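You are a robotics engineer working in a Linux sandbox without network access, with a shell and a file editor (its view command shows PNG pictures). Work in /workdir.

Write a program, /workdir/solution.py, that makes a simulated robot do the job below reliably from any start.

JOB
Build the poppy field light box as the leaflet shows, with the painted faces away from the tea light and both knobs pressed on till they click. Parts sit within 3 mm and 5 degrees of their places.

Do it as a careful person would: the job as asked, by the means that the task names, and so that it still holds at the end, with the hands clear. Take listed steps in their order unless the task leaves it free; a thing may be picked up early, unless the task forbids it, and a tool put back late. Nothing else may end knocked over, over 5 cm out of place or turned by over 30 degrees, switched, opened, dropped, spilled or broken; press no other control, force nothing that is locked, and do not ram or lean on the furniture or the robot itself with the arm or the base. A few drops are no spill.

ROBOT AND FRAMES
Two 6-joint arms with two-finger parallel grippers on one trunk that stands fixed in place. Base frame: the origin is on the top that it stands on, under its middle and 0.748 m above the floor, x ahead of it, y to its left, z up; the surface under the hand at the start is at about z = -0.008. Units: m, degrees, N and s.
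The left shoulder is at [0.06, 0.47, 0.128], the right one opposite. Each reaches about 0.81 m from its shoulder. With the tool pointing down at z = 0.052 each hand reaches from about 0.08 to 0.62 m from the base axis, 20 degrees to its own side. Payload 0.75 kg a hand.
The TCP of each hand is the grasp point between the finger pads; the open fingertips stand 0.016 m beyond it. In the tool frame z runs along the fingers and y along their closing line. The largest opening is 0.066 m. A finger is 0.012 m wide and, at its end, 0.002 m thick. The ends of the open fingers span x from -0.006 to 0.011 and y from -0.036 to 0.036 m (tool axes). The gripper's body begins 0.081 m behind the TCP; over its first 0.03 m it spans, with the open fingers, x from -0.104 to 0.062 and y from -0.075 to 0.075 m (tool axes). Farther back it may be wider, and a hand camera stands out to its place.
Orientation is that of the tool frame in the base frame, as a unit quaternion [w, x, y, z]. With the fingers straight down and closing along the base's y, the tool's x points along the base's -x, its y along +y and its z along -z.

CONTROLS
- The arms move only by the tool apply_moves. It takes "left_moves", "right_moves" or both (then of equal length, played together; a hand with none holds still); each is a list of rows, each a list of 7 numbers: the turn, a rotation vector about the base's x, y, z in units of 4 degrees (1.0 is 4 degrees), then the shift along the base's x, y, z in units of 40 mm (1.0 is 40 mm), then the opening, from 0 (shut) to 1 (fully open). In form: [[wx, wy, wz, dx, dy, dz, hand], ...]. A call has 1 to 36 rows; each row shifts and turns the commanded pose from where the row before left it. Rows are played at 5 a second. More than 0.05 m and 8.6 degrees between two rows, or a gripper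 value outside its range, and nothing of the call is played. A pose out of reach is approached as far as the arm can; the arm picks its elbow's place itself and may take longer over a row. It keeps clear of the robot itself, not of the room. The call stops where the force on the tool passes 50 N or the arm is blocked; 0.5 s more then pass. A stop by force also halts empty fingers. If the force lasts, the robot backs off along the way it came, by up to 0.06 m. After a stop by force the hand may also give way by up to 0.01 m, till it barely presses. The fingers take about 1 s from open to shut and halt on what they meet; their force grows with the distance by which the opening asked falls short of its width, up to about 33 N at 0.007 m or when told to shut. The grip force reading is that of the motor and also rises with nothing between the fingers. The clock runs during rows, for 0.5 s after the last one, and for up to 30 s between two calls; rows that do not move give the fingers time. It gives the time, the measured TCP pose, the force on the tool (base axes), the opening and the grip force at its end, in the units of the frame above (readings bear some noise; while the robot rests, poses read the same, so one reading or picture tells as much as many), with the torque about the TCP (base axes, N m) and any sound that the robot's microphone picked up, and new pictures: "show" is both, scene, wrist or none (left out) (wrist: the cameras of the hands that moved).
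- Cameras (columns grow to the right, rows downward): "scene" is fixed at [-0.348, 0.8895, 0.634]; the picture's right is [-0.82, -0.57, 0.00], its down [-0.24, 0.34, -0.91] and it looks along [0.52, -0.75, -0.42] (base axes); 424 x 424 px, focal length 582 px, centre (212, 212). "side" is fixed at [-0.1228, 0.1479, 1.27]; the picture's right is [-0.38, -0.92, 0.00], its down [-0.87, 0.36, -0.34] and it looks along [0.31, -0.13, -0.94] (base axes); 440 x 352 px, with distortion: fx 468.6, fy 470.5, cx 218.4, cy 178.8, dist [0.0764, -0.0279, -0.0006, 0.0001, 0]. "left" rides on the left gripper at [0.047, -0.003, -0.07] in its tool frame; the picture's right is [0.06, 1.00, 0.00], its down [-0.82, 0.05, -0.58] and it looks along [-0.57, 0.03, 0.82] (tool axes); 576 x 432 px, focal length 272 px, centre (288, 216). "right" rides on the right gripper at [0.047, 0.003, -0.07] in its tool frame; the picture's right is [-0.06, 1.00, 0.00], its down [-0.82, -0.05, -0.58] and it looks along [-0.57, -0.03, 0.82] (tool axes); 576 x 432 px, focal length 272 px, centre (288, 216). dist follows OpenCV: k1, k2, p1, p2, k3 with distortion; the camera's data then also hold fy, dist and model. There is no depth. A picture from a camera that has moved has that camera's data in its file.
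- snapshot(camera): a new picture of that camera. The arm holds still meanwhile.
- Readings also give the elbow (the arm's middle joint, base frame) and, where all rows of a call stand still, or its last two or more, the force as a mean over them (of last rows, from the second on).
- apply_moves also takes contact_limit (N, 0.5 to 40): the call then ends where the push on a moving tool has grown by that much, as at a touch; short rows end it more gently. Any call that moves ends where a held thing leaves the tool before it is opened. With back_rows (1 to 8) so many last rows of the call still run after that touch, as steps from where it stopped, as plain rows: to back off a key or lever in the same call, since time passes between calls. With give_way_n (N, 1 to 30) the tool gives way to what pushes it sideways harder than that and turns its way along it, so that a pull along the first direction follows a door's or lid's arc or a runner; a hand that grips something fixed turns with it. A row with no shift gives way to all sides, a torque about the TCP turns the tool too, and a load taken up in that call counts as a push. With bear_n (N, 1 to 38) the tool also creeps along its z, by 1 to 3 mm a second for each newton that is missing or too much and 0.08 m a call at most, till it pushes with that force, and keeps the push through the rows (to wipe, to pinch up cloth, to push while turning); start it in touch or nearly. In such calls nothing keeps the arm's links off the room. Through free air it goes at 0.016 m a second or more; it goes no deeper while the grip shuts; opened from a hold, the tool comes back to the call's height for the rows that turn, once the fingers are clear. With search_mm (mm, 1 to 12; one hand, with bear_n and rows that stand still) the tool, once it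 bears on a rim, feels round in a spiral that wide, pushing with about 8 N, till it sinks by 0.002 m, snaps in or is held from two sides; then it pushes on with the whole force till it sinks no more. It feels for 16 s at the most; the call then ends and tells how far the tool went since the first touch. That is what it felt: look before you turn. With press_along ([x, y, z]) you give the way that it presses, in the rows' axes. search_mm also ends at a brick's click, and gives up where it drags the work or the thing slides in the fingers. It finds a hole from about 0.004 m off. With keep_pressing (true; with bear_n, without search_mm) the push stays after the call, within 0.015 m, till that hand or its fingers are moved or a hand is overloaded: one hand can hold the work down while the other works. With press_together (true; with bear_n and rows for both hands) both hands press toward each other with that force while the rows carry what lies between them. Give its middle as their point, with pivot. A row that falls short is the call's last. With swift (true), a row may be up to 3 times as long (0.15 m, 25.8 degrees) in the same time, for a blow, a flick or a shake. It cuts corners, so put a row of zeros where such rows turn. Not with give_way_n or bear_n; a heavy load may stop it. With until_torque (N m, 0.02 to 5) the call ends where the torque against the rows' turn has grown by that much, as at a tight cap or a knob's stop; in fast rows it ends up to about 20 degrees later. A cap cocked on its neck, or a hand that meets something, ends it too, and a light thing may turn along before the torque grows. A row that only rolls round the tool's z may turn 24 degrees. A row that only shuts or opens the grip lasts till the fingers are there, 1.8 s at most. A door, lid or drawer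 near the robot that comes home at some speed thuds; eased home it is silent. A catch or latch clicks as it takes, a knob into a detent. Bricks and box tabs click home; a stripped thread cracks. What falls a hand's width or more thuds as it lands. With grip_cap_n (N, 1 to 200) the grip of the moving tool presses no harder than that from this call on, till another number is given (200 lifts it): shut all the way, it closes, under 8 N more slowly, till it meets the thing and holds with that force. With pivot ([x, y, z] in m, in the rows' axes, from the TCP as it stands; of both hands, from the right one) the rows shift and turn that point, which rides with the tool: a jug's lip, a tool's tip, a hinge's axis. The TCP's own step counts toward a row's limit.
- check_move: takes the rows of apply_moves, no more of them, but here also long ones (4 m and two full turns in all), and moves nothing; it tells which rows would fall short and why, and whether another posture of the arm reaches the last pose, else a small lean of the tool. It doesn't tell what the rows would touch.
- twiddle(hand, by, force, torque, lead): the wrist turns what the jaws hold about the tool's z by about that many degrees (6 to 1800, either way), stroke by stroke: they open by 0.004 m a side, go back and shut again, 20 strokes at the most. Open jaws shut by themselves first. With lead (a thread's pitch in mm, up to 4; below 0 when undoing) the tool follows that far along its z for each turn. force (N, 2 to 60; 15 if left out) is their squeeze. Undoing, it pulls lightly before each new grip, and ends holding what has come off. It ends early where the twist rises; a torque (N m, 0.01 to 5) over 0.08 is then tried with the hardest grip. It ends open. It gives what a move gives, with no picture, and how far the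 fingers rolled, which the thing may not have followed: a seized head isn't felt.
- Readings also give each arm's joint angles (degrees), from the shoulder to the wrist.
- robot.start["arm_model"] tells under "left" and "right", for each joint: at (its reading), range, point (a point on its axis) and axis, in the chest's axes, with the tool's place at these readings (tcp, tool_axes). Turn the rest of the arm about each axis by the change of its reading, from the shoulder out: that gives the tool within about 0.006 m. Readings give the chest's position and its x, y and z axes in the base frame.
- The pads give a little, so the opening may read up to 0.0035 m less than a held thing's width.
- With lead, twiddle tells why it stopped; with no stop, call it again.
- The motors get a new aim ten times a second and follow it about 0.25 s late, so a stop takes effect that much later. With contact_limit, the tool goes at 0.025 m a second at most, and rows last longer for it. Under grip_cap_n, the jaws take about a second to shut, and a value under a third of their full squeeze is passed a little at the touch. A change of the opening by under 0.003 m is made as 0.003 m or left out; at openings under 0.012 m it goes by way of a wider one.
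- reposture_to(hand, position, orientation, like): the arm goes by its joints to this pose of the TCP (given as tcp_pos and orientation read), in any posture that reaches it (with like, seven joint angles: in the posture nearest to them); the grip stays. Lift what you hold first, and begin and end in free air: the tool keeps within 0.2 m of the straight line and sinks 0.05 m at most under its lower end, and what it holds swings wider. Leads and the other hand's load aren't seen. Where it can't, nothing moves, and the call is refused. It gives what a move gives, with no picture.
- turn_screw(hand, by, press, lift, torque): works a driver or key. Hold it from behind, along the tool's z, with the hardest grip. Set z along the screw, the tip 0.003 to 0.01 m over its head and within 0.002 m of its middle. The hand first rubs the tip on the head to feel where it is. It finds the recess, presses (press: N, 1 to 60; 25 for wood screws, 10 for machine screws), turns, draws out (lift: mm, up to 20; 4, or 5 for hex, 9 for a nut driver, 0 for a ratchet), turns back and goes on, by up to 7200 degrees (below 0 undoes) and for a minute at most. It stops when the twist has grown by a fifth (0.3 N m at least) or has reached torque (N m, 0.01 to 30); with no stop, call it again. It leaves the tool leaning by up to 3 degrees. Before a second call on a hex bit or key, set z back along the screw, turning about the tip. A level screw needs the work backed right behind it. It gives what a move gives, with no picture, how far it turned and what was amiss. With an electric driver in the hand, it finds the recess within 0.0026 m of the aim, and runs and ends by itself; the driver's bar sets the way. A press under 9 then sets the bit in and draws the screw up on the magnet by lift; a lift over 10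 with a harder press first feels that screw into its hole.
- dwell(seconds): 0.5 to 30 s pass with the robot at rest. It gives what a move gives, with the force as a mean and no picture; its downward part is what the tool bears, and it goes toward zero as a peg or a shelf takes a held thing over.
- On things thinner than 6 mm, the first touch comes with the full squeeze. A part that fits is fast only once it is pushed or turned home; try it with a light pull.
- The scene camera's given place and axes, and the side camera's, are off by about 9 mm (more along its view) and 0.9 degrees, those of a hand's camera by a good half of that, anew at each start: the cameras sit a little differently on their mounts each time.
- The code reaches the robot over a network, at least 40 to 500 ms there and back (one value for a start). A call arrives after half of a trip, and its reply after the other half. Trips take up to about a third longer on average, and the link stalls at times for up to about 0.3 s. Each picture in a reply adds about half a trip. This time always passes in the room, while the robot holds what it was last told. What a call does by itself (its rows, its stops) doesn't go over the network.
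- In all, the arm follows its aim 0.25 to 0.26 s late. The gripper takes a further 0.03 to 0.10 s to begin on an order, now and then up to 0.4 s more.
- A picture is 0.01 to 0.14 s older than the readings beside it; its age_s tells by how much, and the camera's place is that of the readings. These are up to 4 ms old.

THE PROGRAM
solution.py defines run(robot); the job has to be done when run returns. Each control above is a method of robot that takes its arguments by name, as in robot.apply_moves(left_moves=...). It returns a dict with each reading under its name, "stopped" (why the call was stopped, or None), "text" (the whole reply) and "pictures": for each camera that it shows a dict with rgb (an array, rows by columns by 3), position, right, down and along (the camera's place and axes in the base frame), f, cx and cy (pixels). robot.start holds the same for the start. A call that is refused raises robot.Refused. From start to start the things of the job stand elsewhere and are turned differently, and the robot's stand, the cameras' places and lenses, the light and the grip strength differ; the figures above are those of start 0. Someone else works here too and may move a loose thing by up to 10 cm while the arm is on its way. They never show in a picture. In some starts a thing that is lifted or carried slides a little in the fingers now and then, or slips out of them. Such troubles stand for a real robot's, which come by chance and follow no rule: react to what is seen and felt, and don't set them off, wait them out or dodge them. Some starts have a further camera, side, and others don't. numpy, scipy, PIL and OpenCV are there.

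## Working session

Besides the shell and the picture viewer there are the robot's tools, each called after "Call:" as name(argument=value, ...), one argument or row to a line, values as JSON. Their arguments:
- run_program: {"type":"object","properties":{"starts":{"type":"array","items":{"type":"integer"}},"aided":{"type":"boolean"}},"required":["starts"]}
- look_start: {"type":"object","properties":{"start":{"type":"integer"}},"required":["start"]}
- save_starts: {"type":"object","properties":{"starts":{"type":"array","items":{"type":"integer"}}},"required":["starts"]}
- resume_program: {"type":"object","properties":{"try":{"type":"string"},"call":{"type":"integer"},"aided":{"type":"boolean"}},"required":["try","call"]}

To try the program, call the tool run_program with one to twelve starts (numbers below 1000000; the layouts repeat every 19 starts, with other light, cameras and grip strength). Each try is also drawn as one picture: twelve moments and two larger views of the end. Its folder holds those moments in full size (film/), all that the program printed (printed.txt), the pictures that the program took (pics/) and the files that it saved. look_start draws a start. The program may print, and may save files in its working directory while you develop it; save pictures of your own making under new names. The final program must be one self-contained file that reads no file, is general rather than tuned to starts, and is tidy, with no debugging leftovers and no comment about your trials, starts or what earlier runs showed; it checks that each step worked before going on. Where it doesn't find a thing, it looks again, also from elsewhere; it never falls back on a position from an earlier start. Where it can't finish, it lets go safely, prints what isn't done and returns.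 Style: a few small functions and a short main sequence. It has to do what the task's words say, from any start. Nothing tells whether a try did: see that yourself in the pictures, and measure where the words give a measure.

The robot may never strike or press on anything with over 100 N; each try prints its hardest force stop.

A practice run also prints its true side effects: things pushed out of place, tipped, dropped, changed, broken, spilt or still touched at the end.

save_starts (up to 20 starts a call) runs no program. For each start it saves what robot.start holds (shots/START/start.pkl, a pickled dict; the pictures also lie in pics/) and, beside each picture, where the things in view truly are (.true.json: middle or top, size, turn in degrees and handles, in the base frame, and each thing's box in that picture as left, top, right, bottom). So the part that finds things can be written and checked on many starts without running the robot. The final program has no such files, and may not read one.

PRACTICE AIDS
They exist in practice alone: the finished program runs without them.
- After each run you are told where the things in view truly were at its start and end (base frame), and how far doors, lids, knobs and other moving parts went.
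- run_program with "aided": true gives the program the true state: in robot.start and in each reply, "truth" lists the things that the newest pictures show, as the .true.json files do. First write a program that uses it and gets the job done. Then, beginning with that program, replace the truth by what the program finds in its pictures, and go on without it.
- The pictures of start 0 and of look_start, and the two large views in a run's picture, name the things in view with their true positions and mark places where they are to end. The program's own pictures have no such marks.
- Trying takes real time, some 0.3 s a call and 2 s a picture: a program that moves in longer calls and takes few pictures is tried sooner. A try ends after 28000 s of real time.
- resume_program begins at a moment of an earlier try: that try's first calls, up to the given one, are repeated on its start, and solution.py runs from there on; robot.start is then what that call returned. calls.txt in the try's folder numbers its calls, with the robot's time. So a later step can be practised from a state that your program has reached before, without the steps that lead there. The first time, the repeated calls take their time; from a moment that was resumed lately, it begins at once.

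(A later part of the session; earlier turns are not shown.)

View /workdir/dev/m.png

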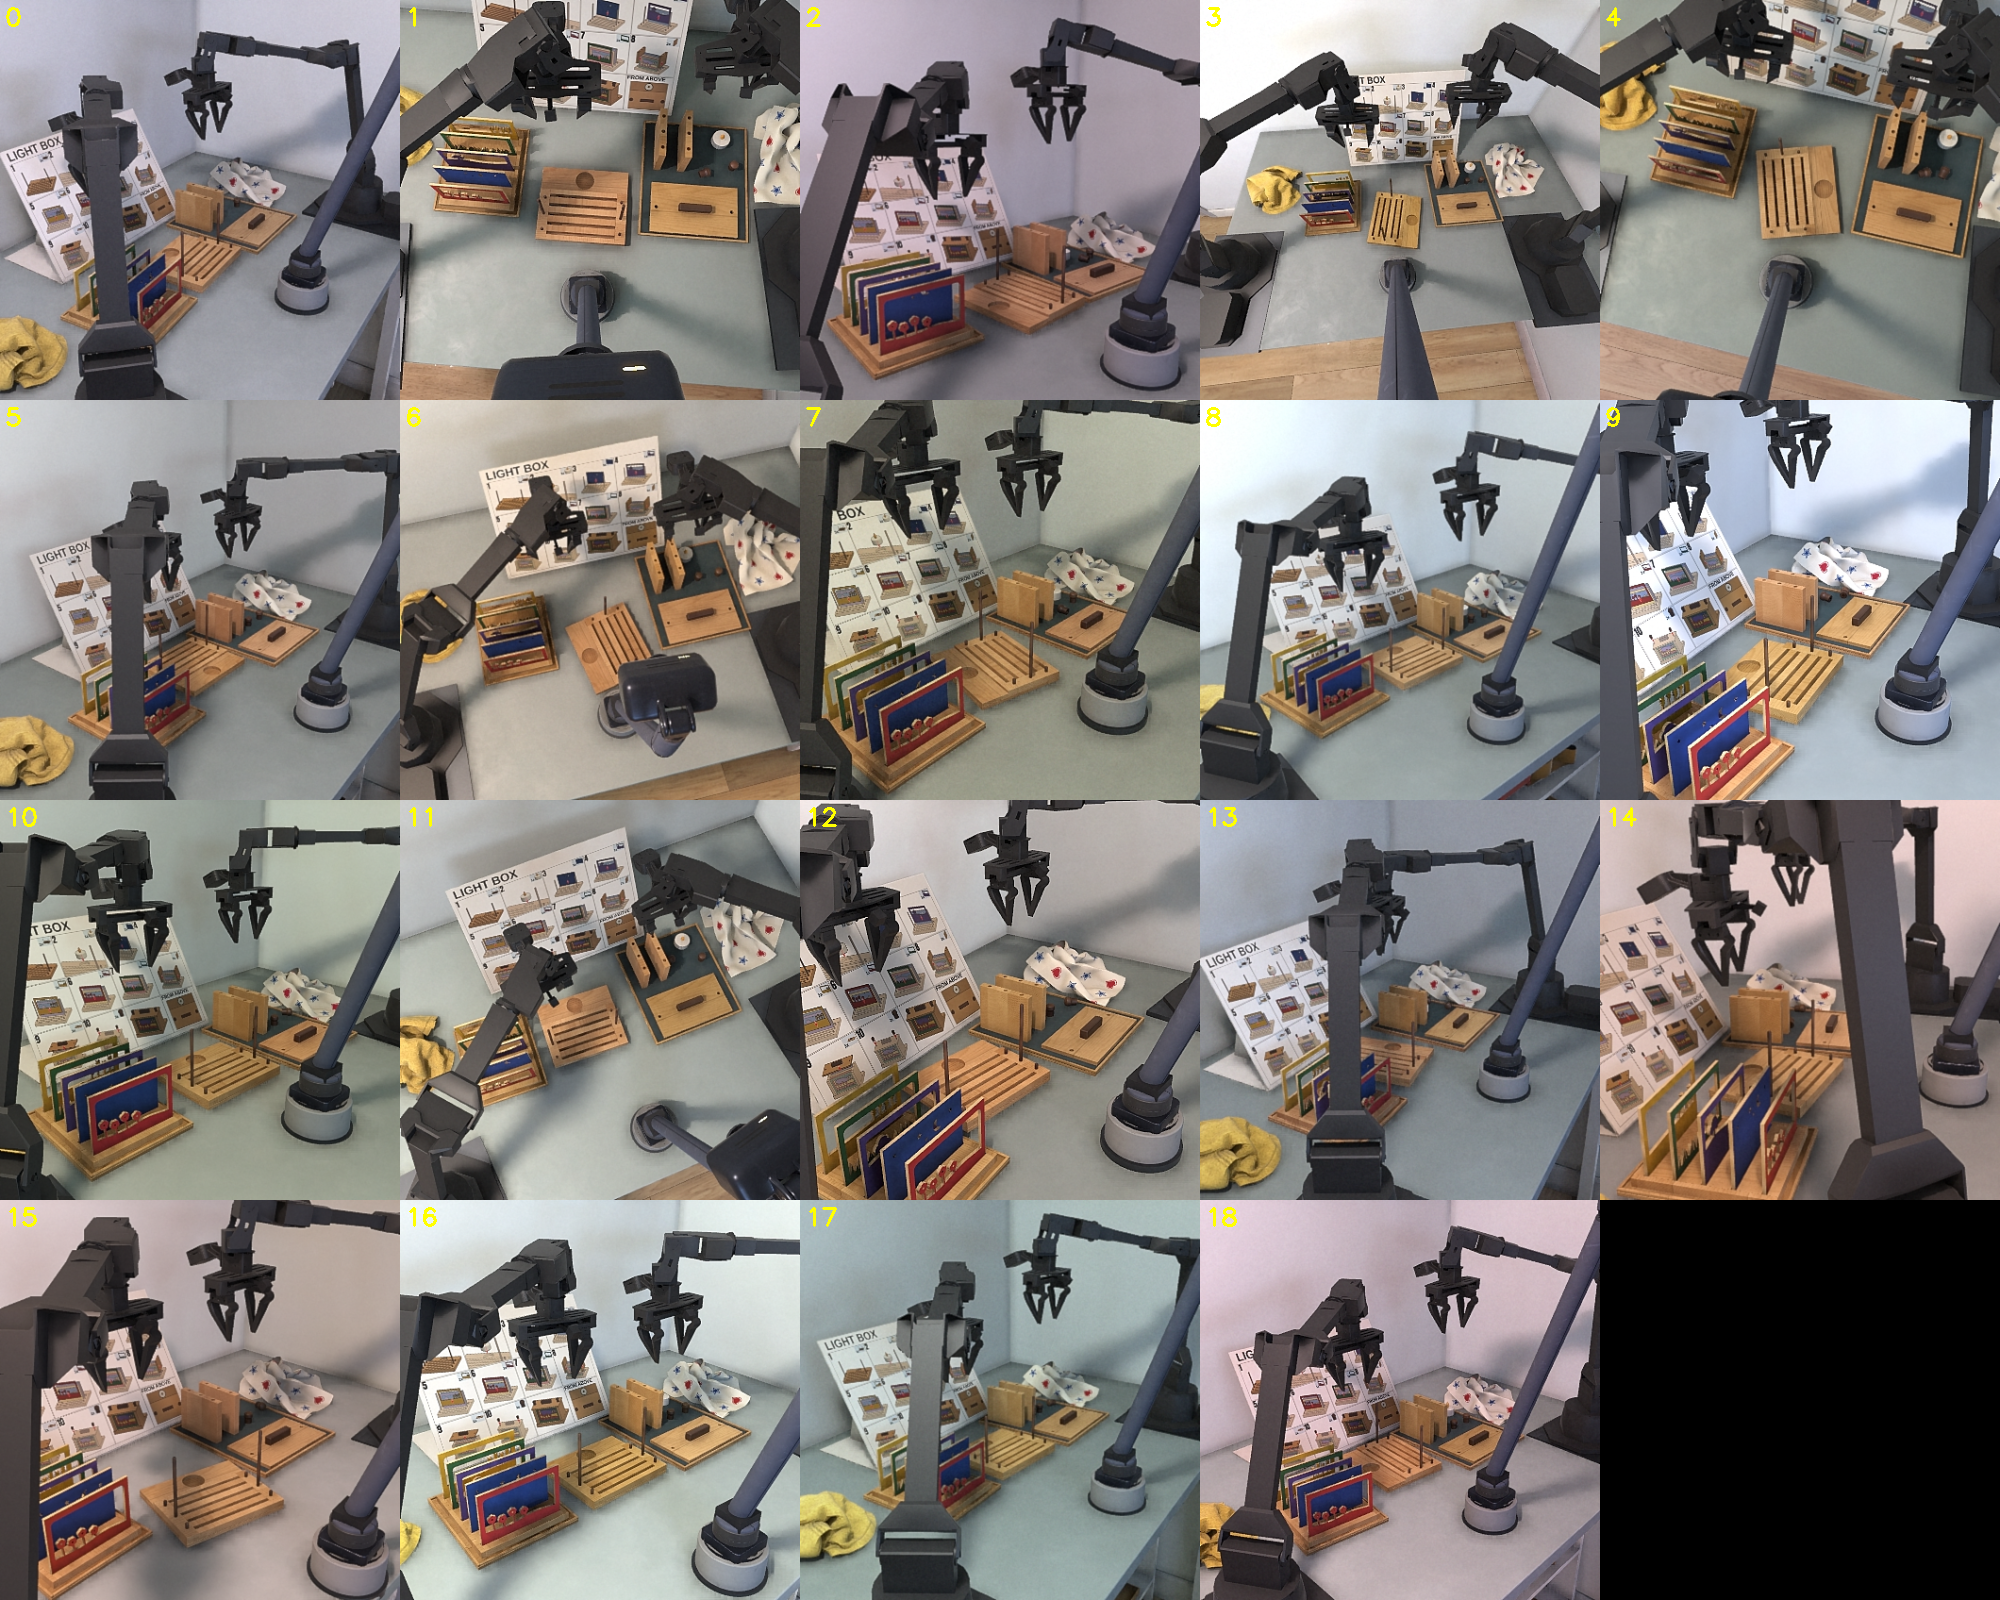

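```bash
cd /workdir; for n in "grooved base" "cut-out board" "case parts board" "leaflet" "tea light" "knob" "case roof" "side wall"; do grep "$n" dev/survey.txt; done; grep -E "==|panel" dev/survey.txt | awk '{ if ($1=="==") printf "\n%s: ",$3; else printf "%s %s ", $1,$4}'
```

```text
    grooved base [0.262, 0.016, 0.055] [0.184, 0.158, 0.126] -85.0 0 [-0.008, 0.118]
    grooved base [0.19, 0.002, 0.053] [0.184, 0.158, 0.126] -97.0 0 [-0.01, 0.116]
    grooved base [0.262, -0.038, 0.061] [0.184, 0.158, 0.126] 0.0 0 [-0.002, 0.124]
    grooved base [0.181, -0.006, 0.061] [0.184, 0.158, 0.126] 169.0 0 [-0.002, 0.124]
    grooved base [0.184, 0.004, 0.055] [0.184, 0.158, 0.126] -167.0 0 [-0.008, 0.118]
    grooved base [0.315, 0.007, 0.057] [0.184, 0.158, 0.126] 88.0 0 [-0.006, 0.12]
    grooved base [0.164, -0.016, 0.057] [0.184, 0.158, 0.126] 11.0 0 [-0.006, 0.12]
    grooved base [0.224, 0.042, 0.053] [0.184, 0.158, 0.126] -13.0 0 [-0.01, 0.116]
    grooved base [0.294, -0.021, 0.057] [0.184, 0.158, 0.126] -85.0 0 [-0.005, 0.12]
    grooved base [0.226, 0.017, 0.06] [0.184, 0.158, 0.126] -83.0 0 [-0.003, 0.123]
    grooved base [0.217, 0.009, 0.06] [0.184, 0.158, 0.126] -90.0 0 [-0.003, 0.123]
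    grooved base [0.295, 0.038, 0.057] [0.184, 0.158, 0.126] -98.0 0 [-0.005, 0.12]
    grooved base [0.271, 0.036, 0.053] [0.184, 0.158, 0.126] -95.0 0 [-0.01, 0.116]
    grooved base [0.272, 0.019, 0.058] [0.184, 0.158, 0.126] -173.0 0 [-0.005, 0.12]
    grooved base [0.279, 0.036, 0.061] [0.184, 0.158, 0.126] -101.0 0 [-0.002, 0.124]
    grooved base [0.249, -0.006, 0.059] [0.184, 0.158, 0.126] -108.0 0 [-0.003, 0.122]
    grooved base [0.308, 0.006, 0.059] [0.184, 0.158, 0.126] -84.0 0 [-0.004, 0.121]
    grooved base [0.293, -0.039, 0.059] [0.184, 0.158, 0.126] -95.0 0 [-0.003, 0.122]
    grooved base [0.291, 0.004, 0.059] [0.184, 0.158, 0.126] -3.0 0 [-0.004, 0.122]
    cut-out board [0.258, 0.227, 0.001] [0.18, 0.2, 0.018] -85.0 0 [-0.008, 0.01]
    cut-out board [0.281, 0.215, -0.001] [0.18, 0.2, 0.018] -97.0 0 [-0.01, 0.008]
    cut-out board [0.321, 0.176, 0.007] [0.18, 0.2, 0.018] -98.0 0 [-0.002, 0.016]
    cut-out board [0.246, 0.203, 0.007] [0.18, 0.2, 0.018] -89.0 0 [-0.002, 0.016]
    cut-out board [0.258, 0.214, 0.001] [0.18, 0.2, 0.018] -95.0 0 [-0.008, 0.01]
    cut-out board [0.281, 0.227, 0.003] [0.18, 0.2, 0.018] -90.0 0 [-0.006, 0.012]
    cut-out board [0.244, 0.205, 0.003] [0.18, 0.2, 0.018] -91.0 0 [-0.006, 0.012]
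    cut-out board [0.215, 0.257, -0.001] [0.18, 0.2, 0.018] -89.0 0 [-0.01, 0.008]
    cut-out board [0.278, 0.213, 0.004] [0.18, 0.2, 0.018] -79.0 0 [-0.005, 0.013]
    cut-out board [0.213, 0.235, 0.006] [0.18, 0.2, 0.018] -92.0 0 [-0.003, 0.015]
    cut-out board [0.221, 0.24, 0.006] [0.18, 0.2, 0.018] -90.0 0 [-0.003, 0.015]
    cut-out board [0.314, 0.248, 0.004] [0.18, 0.2, 0.018] -98.0 0 [-0.005, 0.013]
    cut-out board [0.208, 0.241, -0.001] [0.18, 0.2, 0.018] -84.0 0 [-0.01, 0.008]
    cut-out board [0.251, 0.224, 0.004] [0.18, 0.2, 0.018] -92.0 0 [-0.005, 0.013]
    cut-out board [0.284, 0.261, 0.007] [0.18, 0.2, 0.018] -90.0 0 [-0.002, 0.016]
    cut-out board [0.365, 0.204, 0.006] [0.18, 0.2, 0.018] -92.0 0 [-0.003, 0.015]
    cut-out board [0.308, 0.221, 0.005] [0.18, 0.2, 0.018] -87.0 0 [-0.004, 0.014]
    cut-out board [0.306, 0.178, 0.006] [0.18, 0.2, 0.018] -89.0 0 [-0.003, 0.015]
    cut-out board [0.237, 0.232, 0.005] [0.18, 0.2, 0.018] -96.0 0 [-0.004, 0.014]
    case parts board [0.293, -0.215, 0.0] [0.23, 0.26, 0.016] -88.0 0 [-0.008, 0.008]
    case parts board [0.239, -0.24, -0.002] [0.23, 0.26, 0.016] -97.0 0 [-0.01, 0.006]
    case parts board [0.288, -0.264, 0.006] [0.23, 0.26, 0.016] -96.0 0 [-0.002, 0.014]
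    case parts board [0.276, -0.249, 0.006] [0.23, 0.26, 0.016] -89.0 0 [-0.002, 0.014]
    case parts board [0.236, -0.24, 0.0] [0.23, 0.26, 0.016] -95.0 0 [-0.008, 0.008]
    case parts board [0.299, -0.225, 0.002] [0.23, 0.26, 0.016] -90.0 0 [-0.006, 0.01]
    case parts board [0.257, -0.253, 0.002] [0.23, 0.26, 0.016] -91.0 0 [-0.006, 0.01]
    case parts board [0.256, -0.217, -0.002] [0.23, 0.26, 0.016] -88.0 0 [-0.01, 0.006]
    case parts board [0.335, -0.256, 0.003] [0.23, 0.26, 0.016] -84.0 0 [-0.005, 0.011]
    case parts board [0.266, -0.227, 0.005] [0.23, 0.26, 0.016] -86.0 0 [-0.003, 0.013]
    case parts board [0.258, -0.23, 0.005] [0.23, 0.26, 0.016] -87.0 0 [-0.003, 0.013]
    case parts board [0.288, -0.227, 0.003] [0.23, 0.26, 0.016] -95.0 0 [-0.005, 0.011]
    case parts board [0.275, -0.207, -0.002] [0.23, 0.26, 0.016] -84.0 0 [-0.01, 0.006]
    case parts board [0.258, -0.228, 0.003] [0.23, 0.26, 0.016] -92.0 0 [-0.005, 0.011]
    case parts board [0.304, -0.203, 0.006] [0.23, 0.26, 0.016] -89.0 0 [-0.002, 0.014]
    case parts board [0.339, -0.254, 0.005] [0.23, 0.26, 0.016] -95.0 0 [-0.003, 0.013]
    case parts board [0.361, -0.227, 0.004] [0.23, 0.26, 0.016] -84.0 0 [-0.004, 0.012]
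    case parts board [0.322, -0.274, 0.005] [0.23, 0.26, 0.016] -89.0 0 [-0.003, 0.013]
    case parts board [0.283, -0.222, 0.004] [0.23, 0.26, 0.016] -87.0 0 [-0.004, 0.012]
    light box leaflet [0.532, 0.031, 0.124] [0.42, 0.193, 0.265] -89.0 0 [-0.008, 0.257]
    light box leaflet [0.513, -0.006, 0.123] [0.42, 0.193, 0.265] -97.0 0 [-0.01, 0.255]
    light box leaflet [0.56, -0.046, 0.13] [0.42, 0.193, 0.265] -95.0 0 [-0.002, 0.263]
    light box leaflet [0.52, -0.053, 0.131] [0.42, 0.193, 0.265] -89.0 0 [-0.002, 0.263]
    light box leaflet [0.499, -0.025, 0.124] [0.42, 0.193, 0.265] -95.0 0 [-0.008, 0.257]
    light box leaflet [0.547, -0.005, 0.127] [0.42, 0.193, 0.265] -90.0 0 [-0.006, 0.26]
    light box leaflet [0.504, -0.019, 0.127] [0.42, 0.193, 0.265] -91.0 0 [-0.006, 0.259]
    light box leaflet [0.49, 0.031, 0.123] [0.42, 0.193, 0.265] -88.0 0 [-0.01, 0.255]
    light box leaflet [0.555, 0.004, 0.127] [0.42, 0.193, 0.265] -84.0 0 [-0.005, 0.26]
    light box leaflet [0.492, 0.028, 0.129] [0.42, 0.193, 0.265] -86.0 0 [-0.003, 0.262]
    light box leaflet [0.49, 0.059, 0.13] [0.42, 0.193, 0.265] -87.0 0 [-0.003, 0.262]
    light box leaflet [0.552, -0.015, 0.127] [0.42, 0.193, 0.265] -94.0 0 [-0.005, 0.26]
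    light box leaflet [0.495, 0.046, 0.123] [0.42, 0.193, 0.265] -83.0 0 [-0.01, 0.256]
    light box leaflet [0.511, 0.022, 0.127] [0.42, 0.193, 0.265] -91.0 0 [-0.005, 0.26]
    light box leaflet [0.546, 0.036, 0.131] [0.42, 0.193, 0.265] -89.0 0 [-0.002, 0.263]
    light box leaflet [0.602, -0.038, 0.129] [0.42, 0.193, 0.265] -95.0 0 [-0.003, 0.262]
    light box leaflet [0.579, 0.061, 0.128] [0.42, 0.193, 0.265] -85.0 0 [-0.004, 0.261]
    light box leaflet [0.563, -0.033, 0.129] [0.42, 0.193, 0.265] -89.0 0 [-0.003, 0.262]
    light box leaflet [0.514, 0.028, 0.129] [0.42, 0.193, 0.265] -87.0 0 [-0.004, 0.261]
    electric tea light [0.389, -0.266, 0.016] [0.038, 0.038, 0.037] -88.0 0 [-0.002, 0.035]
    electric tea light [0.326, -0.306, 0.015] [0.038, 0.038, 0.037] -97.0 0 [-0.004, 0.033]
    electric tea light [0.358, -0.299, 0.022] [0.038, 0.038, 0.037] -61.0 0 [0.004, 0.041]
    electric tea light [0.371, -0.302, 0.022] [0.038, 0.038, 0.037] -89.0 0 [0.004, 0.041]
    electric tea light [0.338, -0.289, 0.016] [0.038, 0.038, 0.037] 30.0 0 [-0.002, 0.035]
    electric tea light [0.393, -0.28, 0.019] [0.038, 0.038, 0.037] -90.0 0 [0.0, 0.037]
    electric tea light [0.36, -0.268, 0.019] [0.038, 0.038, 0.037] -98.0 0 [0.0, 0.037]
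    electric tea light [0.343, -0.285, 0.015] [0.038, 0.038, 0.037] -173.0 0 [-0.004, 0.033]
    electric tea light [0.434, -0.302, 0.019] [0.038, 0.038, 0.037] -84.0 0 [0.001, 0.038]
    electric tea light [0.364, -0.275, 0.021] [0.038, 0.038, 0.037] -86.0 0 [0.003, 0.04]
    electric tea light [0.364, -0.246, 0.022] [0.038, 0.038, 0.037] -72.0 0 [0.003, 0.04]
    electric tea light [0.376, -0.291, 0.019] [0.038, 0.038, 0.037] -95.0 0 [0.001, 0.038]
    electric tea light [0.378, -0.223, 0.015] [0.038, 0.038, 0.037] 0.0 0 [-0.004, 0.033]
    electric tea light [0.324, -0.27, 0.019] [0.038, 0.038, 0.037] 46.0 0 [0.001, 0.038]
    electric tea light [0.376, -0.293, 0.022] [0.038, 0.038, 0.037] -166.0 0 [0.004, 0.041]
    electric tea light [0.422, -0.276, 0.021] [0.038, 0.038, 0.037] 158.0 0 [0.003, 0.04]
    electric tea light [0.474, -0.292, 0.02] [0.038, 0.038, 0.037] -74.0 0 [0.002, 0.039]
    electric tea light [0.417, -0.327, 0.021] [0.038, 0.038, 0.037] -89.0 0 [0.003, 0.04]
    electric tea light [0.393, -0.304, 0.02] [0.038, 0.038, 0.037] 162.0 0 [0.002, 0.039]
    dark wooden knob [0.33, -0.295, 0.01] [0.02, 0.02, 0.025] -88.0 0 [-0.002, 0.023]
    dark wooden knob [0.353, -0.217, 0.007] [0.02, 0.02, 0.025] 97.0 83 [-0.004, 0.019]
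    dark wooden knob [0.251, -0.263, 0.006] [0.02, 0.02, 0.025] 105.0 83 [-0.006, 0.017]
    dark wooden knob [0.263, -0.325, 0.009] [0.02, 0.02, 0.025] -97.0 0 [-0.004, 0.021]
    dark wooden knob [0.305, -0.311, 0.013] [0.02, 0.02, 0.025] -173.0 83 [0.002, 0.025]
    dark wooden knob [0.312, -0.349, 0.016] [0.02, 0.02, 0.025] -96.0 0 [0.004, 0.029]
    dark wooden knob [0.311, -0.276, 0.016] [0.02, 0.02, 0.025] -89.0 0 [0.004, 0.029]
    dark wooden knob [0.312, -0.33, 0.016] [0.02, 0.02, 0.025] -89.0 0 [0.004, 0.029]
    dark wooden knob [0.26, -0.25, 0.007] [0.02, 0.02, 0.025] 112.0 83 [-0.004, 0.019]
    dark wooden knob [0.266, -0.289, 0.007] [0.02, 0.02, 0.025] 160.0 83 [-0.004, 0.019]
    dark wooden knob [0.333, -0.307, 0.013] [0.02, 0.02, 0.025] -90.0 0 [0.0, 0.025]
    dark wooden knob [0.333, -0.253, 0.013] [0.02, 0.02, 0.025] -90.0 0 [0.0, 0.025]
    dark wooden knob [0.29, -0.335, 0.013] [0.02, 0.02, 0.025] -91.0 0 [0.0, 0.025]
    dark wooden knob [0.29, -0.281, 0.013] [0.02, 0.02, 0.025] -91.0 0 [0.0, 0.025]
    dark wooden knob [0.273, -0.229, 0.006] [0.02, 0.02, 0.025] -176.0 83 [-0.006, 0.017]
    dark wooden knob [0.294, -0.297, 0.009] [0.02, 0.02, 0.025] -88.0 0 [-0.004, 0.021]
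    dark wooden knob [0.372, -0.281, 0.013] [0.02, 0.02, 0.025] -84.0 0 [0.001, 0.026]
    dark wooden knob [0.377, -0.335, 0.013] [0.02, 0.02, 0.025] -84.0 0 [0.001, 0.026]
    dark wooden knob [0.285, -0.324, 0.012] [0.02, 0.02, 0.025] 53.0 83 [-0.001, 0.025]
    dark wooden knob [0.309, -0.283, 0.012] [0.02, 0.02, 0.025] -109.0 82 [-0.003, 0.027]
    dark wooden knob [0.293, -0.256, 0.016] [0.02, 0.02, 0.025] -87.0 0 [0.003, 0.028]
    dark wooden knob [0.308, -0.325, 0.013] [0.02, 0.02, 0.025] 32.0 83 [0.001, 0.024]
    dark wooden knob [0.314, -0.312, 0.013] [0.02, 0.02, 0.025] -95.0 0 [0.001, 0.026]
    dark wooden knob [0.346, -0.239, 0.01] [0.02, 0.02, 0.025] 85.0 83 [-0.001, 0.021]
    dark wooden knob [0.304, -0.292, 0.006] [0.02, 0.02, 0.025] -129.0 83 [-0.006, 0.017]
    dark wooden knob [0.312, -0.231, 0.009] [0.02, 0.02, 0.025] -84.0 0 [-0.004, 0.021]
    dark wooden knob [0.265, -0.317, 0.01] [0.02, 0.02, 0.025] -149.0 82 [-0.005, 0.025]
    dark wooden knob [0.331, -0.325, 0.01] [0.02, 0.02, 0.025] 22.0 83 [-0.003, 0.023]
    dark wooden knob [0.326, -0.209, 0.013] [0.02, 0.02, 0.025] 110.0 83 [0.002, 0.025]
    dark wooden knob [0.327, -0.303, 0.013] [0.02, 0.02, 0.025] -4.0 83 [0.002, 0.025]
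    dark wooden knob [0.37, -0.285, 0.015] [0.02, 0.02, 0.025] -95.0 0 [0.003, 0.028]
    dark wooden knob [0.385, -0.356, 0.012] [0.02, 0.02, 0.025] -22.0 83 [0.001, 0.023]
    dark wooden knob [0.398, -0.252, 0.014] [0.02, 0.02, 0.025] -84.0 0 [0.002, 0.027]
    dark wooden knob [0.403, -0.305, 0.014] [0.02, 0.02, 0.025] -84.0 0 [0.002, 0.027]
    dark wooden knob [0.355, -0.36, 0.012] [0.02, 0.02, 0.025] -110.0 83 [0.001, 0.023]
    dark wooden knob [0.356, -0.301, 0.015] [0.02, 0.02, 0.025] -89.0 0 [0.003, 0.028]
    dark wooden knob [0.319, -0.248, 0.014] [0.02, 0.02, 0.025] -87.0 0 [0.002, 0.027]
    dark wooden knob [0.322, -0.302, 0.014] [0.02, 0.02, 0.025] -87.0 0 [0.002, 0.027]
    case roof [0.225, -0.217, 0.01] [0.184, 0.108, 0.025] -88.0 0 [-0.002, 0.023]
    case roof [0.171, -0.232, 0.009] [0.184, 0.108, 0.025] -97.0 0 [-0.004, 0.021]
    case roof [0.22, -0.256, 0.016] [0.184, 0.108, 0.025] -96.0 0 [0.004, 0.029]
    case roof [0.208, -0.25, 0.016] [0.184, 0.108, 0.025] -89.0 0 [0.004, 0.029]
    case roof [0.168, -0.235, 0.01] [0.184, 0.108, 0.025] -95.0 0 [-0.002, 0.023]
    case roof [0.231, -0.224, 0.013] [0.184, 0.108, 0.025] -90.0 0 [0.0, 0.025]
    case roof [0.189, -0.252, 0.013] [0.184, 0.108, 0.025] -91.0 0 [0.0, 0.025]
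    case roof [0.188, -0.219, 0.009] [0.184, 0.108, 0.025] -88.0 0 [-0.004, 0.021]
    case roof [0.268, -0.263, 0.013] [0.184, 0.108, 0.025] -84.0 0 [0.001, 0.026]
    case roof [0.199, -0.232, 0.015] [0.184, 0.108, 0.025] -86.0 0 [0.003, 0.028]
    case roof [0.19, -0.233, 0.016] [0.184, 0.108, 0.025] -87.0 0 [0.003, 0.028]
    case roof [0.22, -0.221, 0.013] [0.184, 0.108, 0.025] -95.0 0 [0.001, 0.026]
    case roof [0.207, -0.214, 0.009] [0.184, 0.108, 0.025] -84.0 0 [-0.004, 0.021]
    case roof [0.19, -0.226, 0.013] [0.184, 0.108, 0.025] -92.0 0 [0.001, 0.026]
    case roof [0.236, -0.204, 0.016] [0.184, 0.108, 0.025] -89.0 0 [0.004, 0.029]
    case roof [0.271, -0.248, 0.015] [0.184, 0.108, 0.025] -95.0 0 [0.003, 0.028]
    case roof [0.294, -0.234, 0.014] [0.184, 0.108, 0.025] -84.0 0 [0.002, 0.027]
    case roof [0.254, -0.275, 0.015] [0.184, 0.108, 0.025] -89.0 0 [0.003, 0.028]
    case roof [0.215, -0.226, 0.014] [0.184, 0.108, 0.025] -87.0 0 [0.002, 0.027]
    side wall [0.358, -0.13, 0.042] [0.014, 0.104, 0.089] -88.0 0 [-0.002, 0.086]
    side wall [0.36, -0.182, 0.042] [0.014, 0.104, 0.089] -88.0 0 [-0.002, 0.086]
    side wall [0.31, -0.218, 0.04] [0.014, 0.104, 0.089] -97.0 0 [-0.004, 0.085]
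    side wall [0.316, -0.166, 0.04] [0.014, 0.104, 0.089] -97.0 0 [-0.004, 0.085]
    side wall [0.359, -0.242, 0.048] [0.014, 0.104, 0.089] -96.0 0 [0.004, 0.092]
    side wall [0.365, -0.19, 0.048] [0.014, 0.104, 0.089] -96.0 0 [0.004, 0.092]
    side wall [0.342, -0.165, 0.048] [0.014, 0.104, 0.089] -89.0 0 [0.004, 0.093]
    side wall [0.343, -0.217, 0.048] [0.014, 0.104, 0.089] -89.0 0 [0.004, 0.093]
    side wall [0.306, -0.216, 0.042] [0.014, 0.104, 0.089] -95.0 0 [-0.002, 0.086]
    side wall [0.31, -0.164, 0.042] [0.014, 0.104, 0.089] -95.0 0 [-0.002, 0.086]
    side wall [0.367, -0.195, 0.045] [0.014, 0.104, 0.089] -90.0 0 [0.0, 0.089]
    side wall [0.367, -0.143, 0.045] [0.014, 0.104, 0.089] -90.0 0 [0.0, 0.089]
    side wall [0.325, -0.224, 0.044] [0.014, 0.104, 0.089] -91.0 0 [0.0, 0.089]
    side wall [0.326, -0.172, 0.044] [0.014, 0.104, 0.089] -91.0 0 [0.0, 0.089]
    side wall [0.321, -0.132, 0.04] [0.014, 0.104, 0.089] -88.0 0 [-0.004, 0.085]
    side wall [0.323, -0.184, 0.04] [0.014, 0.104, 0.089] -88.0 0 [-0.004, 0.085]
    side wall [0.395, -0.168, 0.045] [0.014, 0.104, 0.089] -84.0 0 [0.001, 0.089]
    side wall [0.4, -0.22, 0.045] [0.014, 0.104, 0.089] -84.0 0 [0.001, 0.089]
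    side wall [0.328, -0.14, 0.047] [0.014, 0.104, 0.089] -86.0 0 [0.003, 0.091]
    side wall [0.332, -0.192, 0.047] [0.014, 0.104, 0.089] -86.0 0 [0.003, 0.091]
    side wall [0.321, -0.144, 0.047] [0.014, 0.104, 0.089] -87.0 0 [0.003, 0.092]
    side wall [0.324, -0.196, 0.047] [0.014, 0.104, 0.089] -87.0 0 [0.003, 0.092]
    side wall [0.358, -0.204, 0.045] [0.014, 0.104, 0.089] -95.0 0 [0.001, 0.089]
    side wall [0.363, -0.152, 0.045] [0.014, 0.104, 0.089] -95.0 0 [0.001, 0.089]
    side wall [0.334, -0.118, 0.041] [0.014, 0.104, 0.089] -84.0 0 [-0.004, 0.085]
    side wall [0.339, -0.17, 0.041] [0.014, 0.104, 0.089] -84.0 0 [-0.004, 0.085]
    side wall [0.327, -0.2, 0.045] [0.014, 0.104, 0.089] -92.0 0 [0.001, 0.089]
    side wall [0.328, -0.148, 0.045] [0.014, 0.104, 0.089] -92.0 0 [0.001, 0.089]
    side wall [0.371, -0.173, 0.048] [0.014, 0.104, 0.089] -89.0 0 [0.004, 0.093]
    side wall [0.371, -0.121, 0.048] [0.014, 0.104, 0.089] -89.0 0 [0.004, 0.093]
    side wall [0.409, -0.23, 0.047] [0.014, 0.104, 0.089] -95.0 0 [0.003, 0.091]
    side wall [0.414, -0.178, 0.047] [0.014, 0.104, 0.089] -95.0 0 [0.003, 0.091]
    side wall [0.421, -0.139, 0.046] [0.014, 0.104, 0.089] -84.0 0 [0.002, 0.09]
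    side wall [0.426, -0.191, 0.046] [0.014, 0.104, 0.089] -84.0 0 [0.002, 0.09]
    side wall [0.389, -0.191, 0.047] [0.014, 0.104, 0.089] -89.0 0 [0.003, 0.091]
    side wall [0.39, -0.243, 0.047] [0.014, 0.104, 0.089] -89.0 0 [0.003, 0.091]
    side wall [0.346, -0.136, 0.046] [0.014, 0.104, 0.089] -87.0 0 [0.002, 0.091]
    side wall [0.349, -0.188, 0.046] [0.014, 0.104, 0.089] -87.0 0 [0.002, 0.091]

0: blue [0.222, green [0.294, purple [0.258, red [0.186, yellow [0.33, 
1: blue [0.246, green [0.317, purple [0.281, red [0.21, yellow [0.353, 
2: blue [0.285, green [0.356, purple [0.321, red [0.249, yellow [0.392, 
3: blue [0.21, green [0.282, purple [0.246, red [0.174, yellow [0.318, 
4: blue [0.222, green [0.294, purple [0.258, red [0.186, yellow [0.33, 
5: blue [0.245, green [0.317, purple [0.281, red [0.209, yellow [0.353, 
6: blue [0.208, green [0.28, purple [0.244, red [0.172, yellow [0.316, 
7: blue [0.179, green [0.251, purple [0.215, red [0.143, yellow [0.287, 
8: blue [0.243, green [0.314, purple [0.278, red [0.208, yellow [0.349, 
9: blue [0.177, green [0.249, purple [0.213, red [0.141, yellow [0.285, 
10: blue [0.185, green [0.257, purple [0.221, red [0.149, yellow [0.293, 
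11: blue [0.278, green [0.349, purple [0.314, red [0.242, yellow [0.385, 
12: blue [0.172, green [0.243, purple [0.208, red [0.136, yellow [0.279, 
13: blue [0.215, green [0.287, purple [0.251, red [0.179, yellow [0.323, 
14: blue [0.248, green [0.32, purple [0.284, red [0.212, yellow [0.356, 
15: blue [0.329, green [0.401, purple [0.365, red [0.293, yellow [0.437, 
16: blue [0.272, green [0.344, purple [0.308, red [0.236, yellow [0.379, 
17: blue [0.27, green [0.342, purple [0.306, red [0.234, yellow [0.378, 
18: blue [0.201, green [0.273, purple [0.237, red [0.166, yellow [0.309, 
```

```bash
cd /workdir; cat > dev/lib0.py <<'E'
import numpy as np, cv2, pickle
from scipy.spatial.transform import Rotation as Rot
DOWN=np.diag([-1.,1.,-1.])
def Rq(q): return Rot.from_quat([q[1],q[2],q[3],q[0]]).as_matrix()
def Rz(d): return Rot.from_euler('z',d,degrees=True).as_matrix()
def Ry(d): return Rot.from_euler('y',d,degrees=True).as_matrix()
def Rx(d): return Rot.from_euler('x',d,degrees=True).as_matrix()
class Arm:
    def __init__(s,robot,side):
        s.r=robot; s.side=side; s.take(robot.start); s.cp=s.p.copy(); s.cR=s.R.copy(); s.g=1.0
    def take(s,o):
        s.o=o; s.p=np.array(o[s.side+'_tcp_pos']); s.R=Rq(o[s.side+'_orientation']); s.f=np.array(o[s.side+'_force']); s.w=o[s.side+'_gripper_width']
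    def rows(s,p,R,g,step=0.03,rs=7,hold=1):
        d=np.array(p)-s.cp; w=Rot.from_matrix(R@s.cR.T).as_rotvec(degrees=True)
        n=int(max(1,np.ceil(np.linalg.norm(d)/step),np.ceil(np.linalg.norm(w)/rs)))
        return [list(w/n/4)+list(d/n/0.04)+[g]]*n+[[0]*6+[g]]*hold
    def go(s,p,R=None,g=None,show='none',step=0.03,hold=1,**kw):
        R=s.cR if R is None else R; g=s.g if g is None else g
        rows=s.rows(p,R,g,step=step,hold=hold)
        while rows:
            o=s.r.apply_moves(**{s.side+'_moves':rows[:36]},show=show if len(rows)<=36 else 'none',**kw); rows=rows[36:]
        s.cp=np.array(p,float); s.cR=R; s.g=g; s.take(o)
        print(s.side,'cmd',np.round(p,4),'err',np.round((s.p-s.cp)*1000,1),'rot',np.round(Rot.from_matrix(s.R@R.T).as_rotvec(degrees=True),2),'f',s.f,'w',s.w,o['stopped'],'t',o['clock'])
        return o
E
cat > solution.py <<'E'
import sys; sys.path.insert(0,'/workdir/dev')
from lib0 import *
def run(robot):
    L=Arm(robot,'left'); R=Arm(robot,'right')
    R.go([0.25,-0.3,0.25],DOWN)
    for y in (0.16,0.04,-0.06):
        for x,z in ((0.40,0.30),(0.37,0.2)):
            o=L.go([x,y,z],Ry(-35)@DOWN,show='wrist')
    print(o['text'])
    L.go([0.25,0.25,0.25],DOWN)
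    for y in (-0.12,):
        for x,z in ((0.40,0.30),(0.37,0.2)):
            o=R.go([x,y,z],Ry(-35)@DOWN,show='wrist')
    R.go([0.26,0.016,0.2],Ry(20)@DOWN,show='wrist')
    R.go([0.2,0.016,0.17],DOWN,show='wrist')
    R.go([0.33,-0.22,0.17],Ry(20)@DOWN,show='wrist')
    R.go([0.22,-0.22,0.12],Ry(20)@DOWN,show='wrist')
    L.go([0.22,0.22,0.17],Ry(0)@DOWN,show='wrist')
    L.go([0.14,0.22,0.15],Ry(-20)@DOWN,show='wrist')
E
```

```text
(no output)
```

Call:
run_program(
  starts=[0],
  aided=true,
)

```text
start 0: the program ran to its end; ended at 33 s after 16 calls; force stops 0; side effects: none; picture: runs/003_start0/film.png
truly, at the start (base frame, m): grooved base middle [0.262, 0.016, 0.055], turned -85.0 degrees; green grass panel middle [0.294, 0.231, 0.048], turned -85.0 degrees; red poppy panel middle [0.186, 0.221, 0.048], turned -85.0 degrees; yellow wheat panel middle [0.33, 0.234, 0.048], turned -85.0 degrees; purple hill panel middle [0.258, 0.227, 0.048], turned -85.0 degrees; blue sky panel middle [0.222, 0.224, 0.048], turned -85.0 degrees; side wall middle [0.358, -0.13, 0.042], turned -88.0 degrees; side wall middle [0.36, -0.182, 0.042], turned -88.0 degrees; case roof middle [0.225, -0.217, 0.01], turned -88.0 degrees; electric tea light middle [0.389, -0.266, 0.016], turned -88.0 degrees; dark wooden knob middle [0.353, -0.217, 0.007], turned 97.0 degrees; dark wooden knob middle [0.33, -0.295, 0.01], turned -88.0 degrees; light box leaflet middle [0.532, 0.031, 0.124], turned -89.0 degrees; cut-out board middle [0.258, 0.227, 0.001], turned -85.0 degrees; case parts board middle [0.293, -0.215, 0.0], turned -88.0 degrees; yellow t-shirt middle [0.343, 0.463, 0.014], its own corners (two of the hem, then the upper outer ends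) [[0.317, 0.414, -0.007], [0.285, 0.474, -0.007], [0.312, 0.51, -0.007], [0.414, 0.387, -0.007]], the middle of its top edge [0.334, 0.491, 0.022], 29% lying open
truly, at the end (base frame, m): grooved base middle [0.262, 0.016, 0.055], turned -85.0 degrees; green grass panel middle [0.294, 0.231, 0.048], turned -85.0 degrees; red poppy panel middle [0.186, 0.221, 0.048], turned -85.0 degrees; yellow wheat panel middle [0.33, 0.234, 0.048], turned -85.0 degrees; purple hill panel middle [0.258, 0.227, 0.048], turned -85.0 degrees; blue sky panel middle [0.222, 0.224, 0.048], turned -85.0 degrees; side wall middle [0.358, -0.13, 0.042], turned -88.0 degrees; side wall middle [0.36, -0.182, 0.042], turned -88.0 degrees; case roof middle [0.225, -0.217, 0.01], turned -88.0 degrees; electric tea light middle [0.389, -0.266, 0.016], turned -88.0 degrees; dark wooden knob middle [0.353, -0.217, 0.007], turned 97.0 degrees; dark wooden knob middle [0.33, -0.295, 0.01], turned -88.0 degrees; case parts board middle [0.293, -0.215, 0.0], turned -88.0 degrees; cut-out board middle [0.258, 0.227, 0.001], turned -85.0 degrees; napkin middle [0.397, -0.422, 0.019], its own corners [[0.41, -0.343, -0.006], [0.497, -0.468, -0.001], [0.366, -0.526, -0.008], [0.265, -0.382, -0.008]], 31% lying open; yellow t-shirt middle [0.343, 0.463, 0.014], its own corners (two of the hem, then the upper outer ends) [[0.317, 0.414, -0.007], [0.285, 0.474, -0.007], [0.312, 0.51, -0.007], [0.414, 0.387, -0.007]], the middle of its top edge [0.334, 0.491, 0.022], 29% lying open
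 0.066 None t 2.0
left cmd [0.4  0.16 0.3 ] err [ 1.8 -2.  -5.2] rot [ 0.61  0.56 -0.41] f [ 5.9 -9.   4.6] w 0.066 None t 4.1
left cmd [0.37 0.16 0.2 ] err [-0.1 -0.3 -4.9] rot [ 0.57  0.45 -0.3 ] f [ 4.5 -8.5  1.2] w 0.066 None t 5.9
left cmd [0.4  0.04 0.3 ] err [ 0.1 -0.9 -0.1] rot [-0.01 -0.28 -0.36] f [-5.7 12.8 -8. ] w 0.066 None t 8.1
left cmd [0.37 0.04 0.2 ] err [  0.5  -0.5 -10.8] rot [ 1.19  0.45 -0.35] f [  6.  -12.4   1. ] w 0.066 None t 9.9
left cmd [ 0.4  -0.06  0.3 ] err [-13.3  43.7 -44.3] rot [ 0.1  -0.17 -0.69] f [-2.8  8.8 -3.7] w 0.066 None t 11.3
left cmd [ 0.37 -0.06  0.2 ] err [-13.8  44.6 -57.5] rot [ 1.33  0.31 -0.42] f [  4.8 -15.3   0.6] w 0.066 None t 13.2
clock: 13.2
left_tcp_pos: [0.3562, -0.0154, 0.1425]
left_orientation: [0.298, 0.007, 0.954, 0.01]
left_force: [4.8, -15.3, 0.6]
left_ft_torque: [0.19, 0.14, 0.14]
left_gripper_width: 0.066
left_finger_force: 0.0
left_joint angles: [69.5, 35.7, 0.0, 60.1, -33.9, 74.6, 75.1]
left_elbow: [0.138, 0.261, 0.3373]
right_tcp_pos: [0.2521, -0.2983, 0.2526]
right_orientation: [0.002, 0.002, 1.0, 0.003]
right_force: [4.3, 4.4, 2.6]
right_ft_torque: [0.06, -0.22, -0.03]
right_gripper_width: 0.066
right_finger_force: 0.1
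right_joint angles: [41.7, -19.3, 0.0, 105.2, 0.1, 93.8, 41.8]
right_elbow: [0.0279, -0.498, 0.431]
left joints allow a turn about the tool's z of: [250.0, -100.0]
chest position: [0.0001, 0.0001, 0.128]
chest axes: [[1.0, 0.0, 0.0], [0.0, 1.0, 0.0], [0.0, 0.0, 1.0]]
left cmd [0.25 0.25 0.25] err [-12.   42.5 -39.6] rot [-0.34 -0.23 -0.11] f [ 4.1 -4.2  1.6] w 0.066 None t 16.6
right cmd [ 0.4  -0.12  0.3 ] err [-1.1 -3.  -2. ] rot [-0.5   0.31  0.44] f [-4.9 -8.4 -4.2] w 0.066 None t 19.1
right cmd [ 0.37 -0.12  0.2 ] err [ 0.2  0.1 -7.5] rot [-0.94  0.45  0.31] f [5.  9.9 2.2] w 0.066 None t 20.9
right cmd [0.26  0.016 0.2  ] err [ 6.7 -8.9 -0.7] rot [-0.13 -3.67 -0.09] f [-4.7 -8.4 -2.3] w 0.066 None t 23.3
right cmd [0.2   0.016 0.17 ] err [  4.5  -9.5 -12.2] rot [-1.03 -2.98  0.46] f [ 4.3 15.8  3.1] w 0.066 None t 24.9
right cmd [ 0.33 -0.22  0.17] err [ 7.8 -8.7 -3.2] rot [ 0.01 -3.2  -0.58] f [ 6.7  4.6 -0.7] w 0.066 None t 27.7
right cmd [ 0.22 -0.22  0.12] err [  6.2 -10.3  -0.2] rot [-0.15 -3.2  -0.21] f [6.  6.  0.8] w 0.066 None t 29.7
left cmd [0.22 0.22 0.17] err [-13.5  45.  -35.3] rot [-0.69 -0.34  0.11] f [-0.1  0.7  3.5] w 0.066 None t 31.5
left cmd [0.14 0.22 0.15] err [-14.1  42.2 -37.1] rot [-0.47 -0.62  0.03] f [ 1.2 -2.6  0.9] w 0.066 None t 33.1
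```

```bash
cd /workdir; ls -R runs/003_start0; cat runs/003_start0/calls.txt; cat runs/003_start0/printed.txt | head -3
```

```text
runs/003_start0:
calls.txt
film
film.png
pics
printed.txt
solution.py

runs/003_start0/film:
00_0s.png
01_6s.png
02_6s.png
03_11s.png
04_11s.png
05_17s.png
06_17s.png
07_23s.png
08_23s.png
09_30s.png
10_30s.png
11_33s.png

runs/003_start0/pics:
000_left.json
000_left.png
000_right.json
000_right.png
000_scene.json
000_scene.png
000_side.json
000_side.png
002_left.json
002_left.png
003_left.json
003_left.png
005_left.json
005_left.png
006_left.json
006_left.png
007_left.json
007_left.png
009_left.json
009_left.png
012_right.json
012_right.png
013_right.json
013_right.png
014_right.json
014_right.png
016_right.json
016_right.png
017_right.json
017_right.png
018_right.json
018_right.png
020_left.json
020_left.png
021_left.json
021_left.png
1 2.0 s apply_moves
2 4.1 s apply_moves
3 5.9 s apply_moves
4 8.1 s apply_moves
5 9.9 s apply_moves
6 11.3 s apply_moves
7 13.2 s apply_moves
8 16.6 s apply_moves
9 19.1 s apply_moves
10 20.9 s apply_moves
11 23.3 s apply_moves
12 24.9 s apply_moves
13 27.7 s apply_moves
14 29.7 s apply_moves
15 31.5 s apply_moves
16 33.1 s apply_moves
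right cmd [ 0.25 -0.3   0.25] err [2.2 1.8 2.6] rot [ 0.34 -0.23 -0.23] f [4.3 5.1 2.5] w 0.066 None t 2.0
left cmd [0.4  0.16 0.3 ] err [ 1.8 -2.  -5.2] rot [ 0.61  0.56 -0.41] f [ 5.9 -9.   4.6] w 0.066 None t 4.1
left cmd [0.37 0.16 0.2 ] err [-0.1 -0.3 -4.9] rot [ 0.57  0.45 -0.3 ] f [ 4.5 -8.5  1.2] w 0.066 None t 5.9
```

View /workdir/runs/003_start0/film.png

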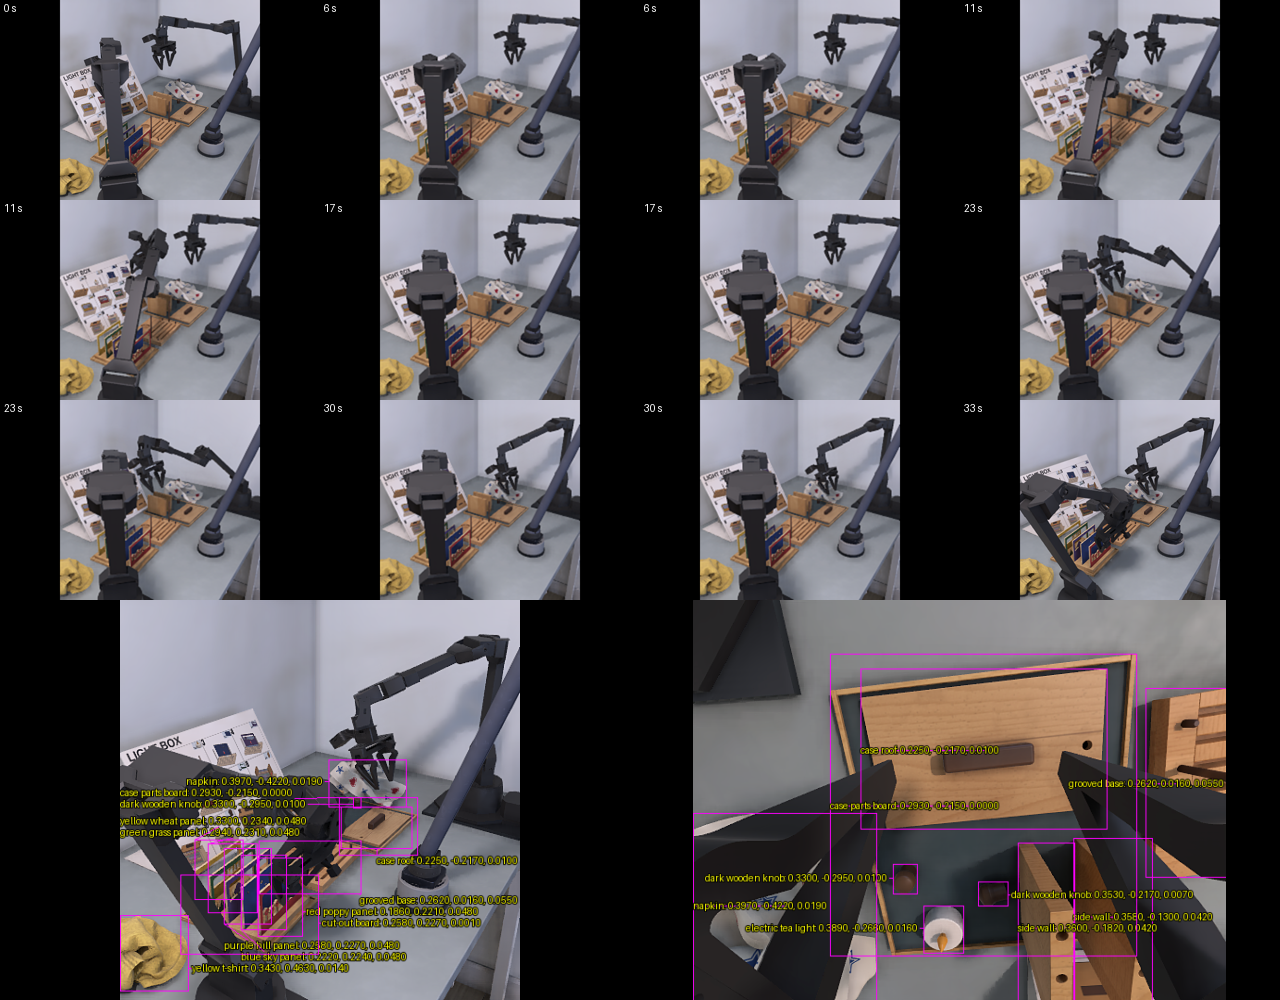

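```bash
cd /workdir; cat > dev/m2.py <<'E'
import sys,cv2,numpy as np
# usage: m2.py out cols scale rot files...
out,cols,sc,rot=sys.argv[1],int(sys.argv[2]),float(sys.argv[3]),int(sys.argv[4]); ims=[]
for f in sys.argv[5:]:
    im=cv2.imread(f)
    if rot: im=im[::-1,::-1]
    im=cv2.resize(im,None,fx=sc,fy=sc,interpolation=cv2.INTER_CUBIC if sc>1 else cv2.INTER_AREA)
    cv2.putText(im,f.split('/')[-1][:-4],(3,14),0,0.5,(0,255,255),1); ims.append(im)
H=max(i.shape[0] for i in ims); W=max(i.shape[1] for i in ims)
ims=[np.pad(i,((0,H-i.shape[0]),(0,W-i.shape[1]),(0,0))) for i in ims]
while len(ims)%cols: ims.append(np.zeros_like(ims[0]))
cv2.imwrite(out,np.vstack([np.hstack(ims[i:i+cols]) for i in range(0,len(ims),cols)]))
E
P=runs/003_start0/pics; python3 dev/m2.py dev/m.png 2 1.7 1 $P/002_left.png $P/003_left.png $P/005_left.png $P/006_left.png;  python3 dev/m2.py dev/m1.png 2 1.7 1 $P/007_left.png $P/009_left.png $P/012_right.png $P/013_right.png; python3 dev/m2.py dev/m2.png 3 1.15 1 $P/014_right.png $P/016_right.png $P/017_right.png $P/018_right.png $P/020_left.png $P/021_left.png
```

```text
(no output)
```

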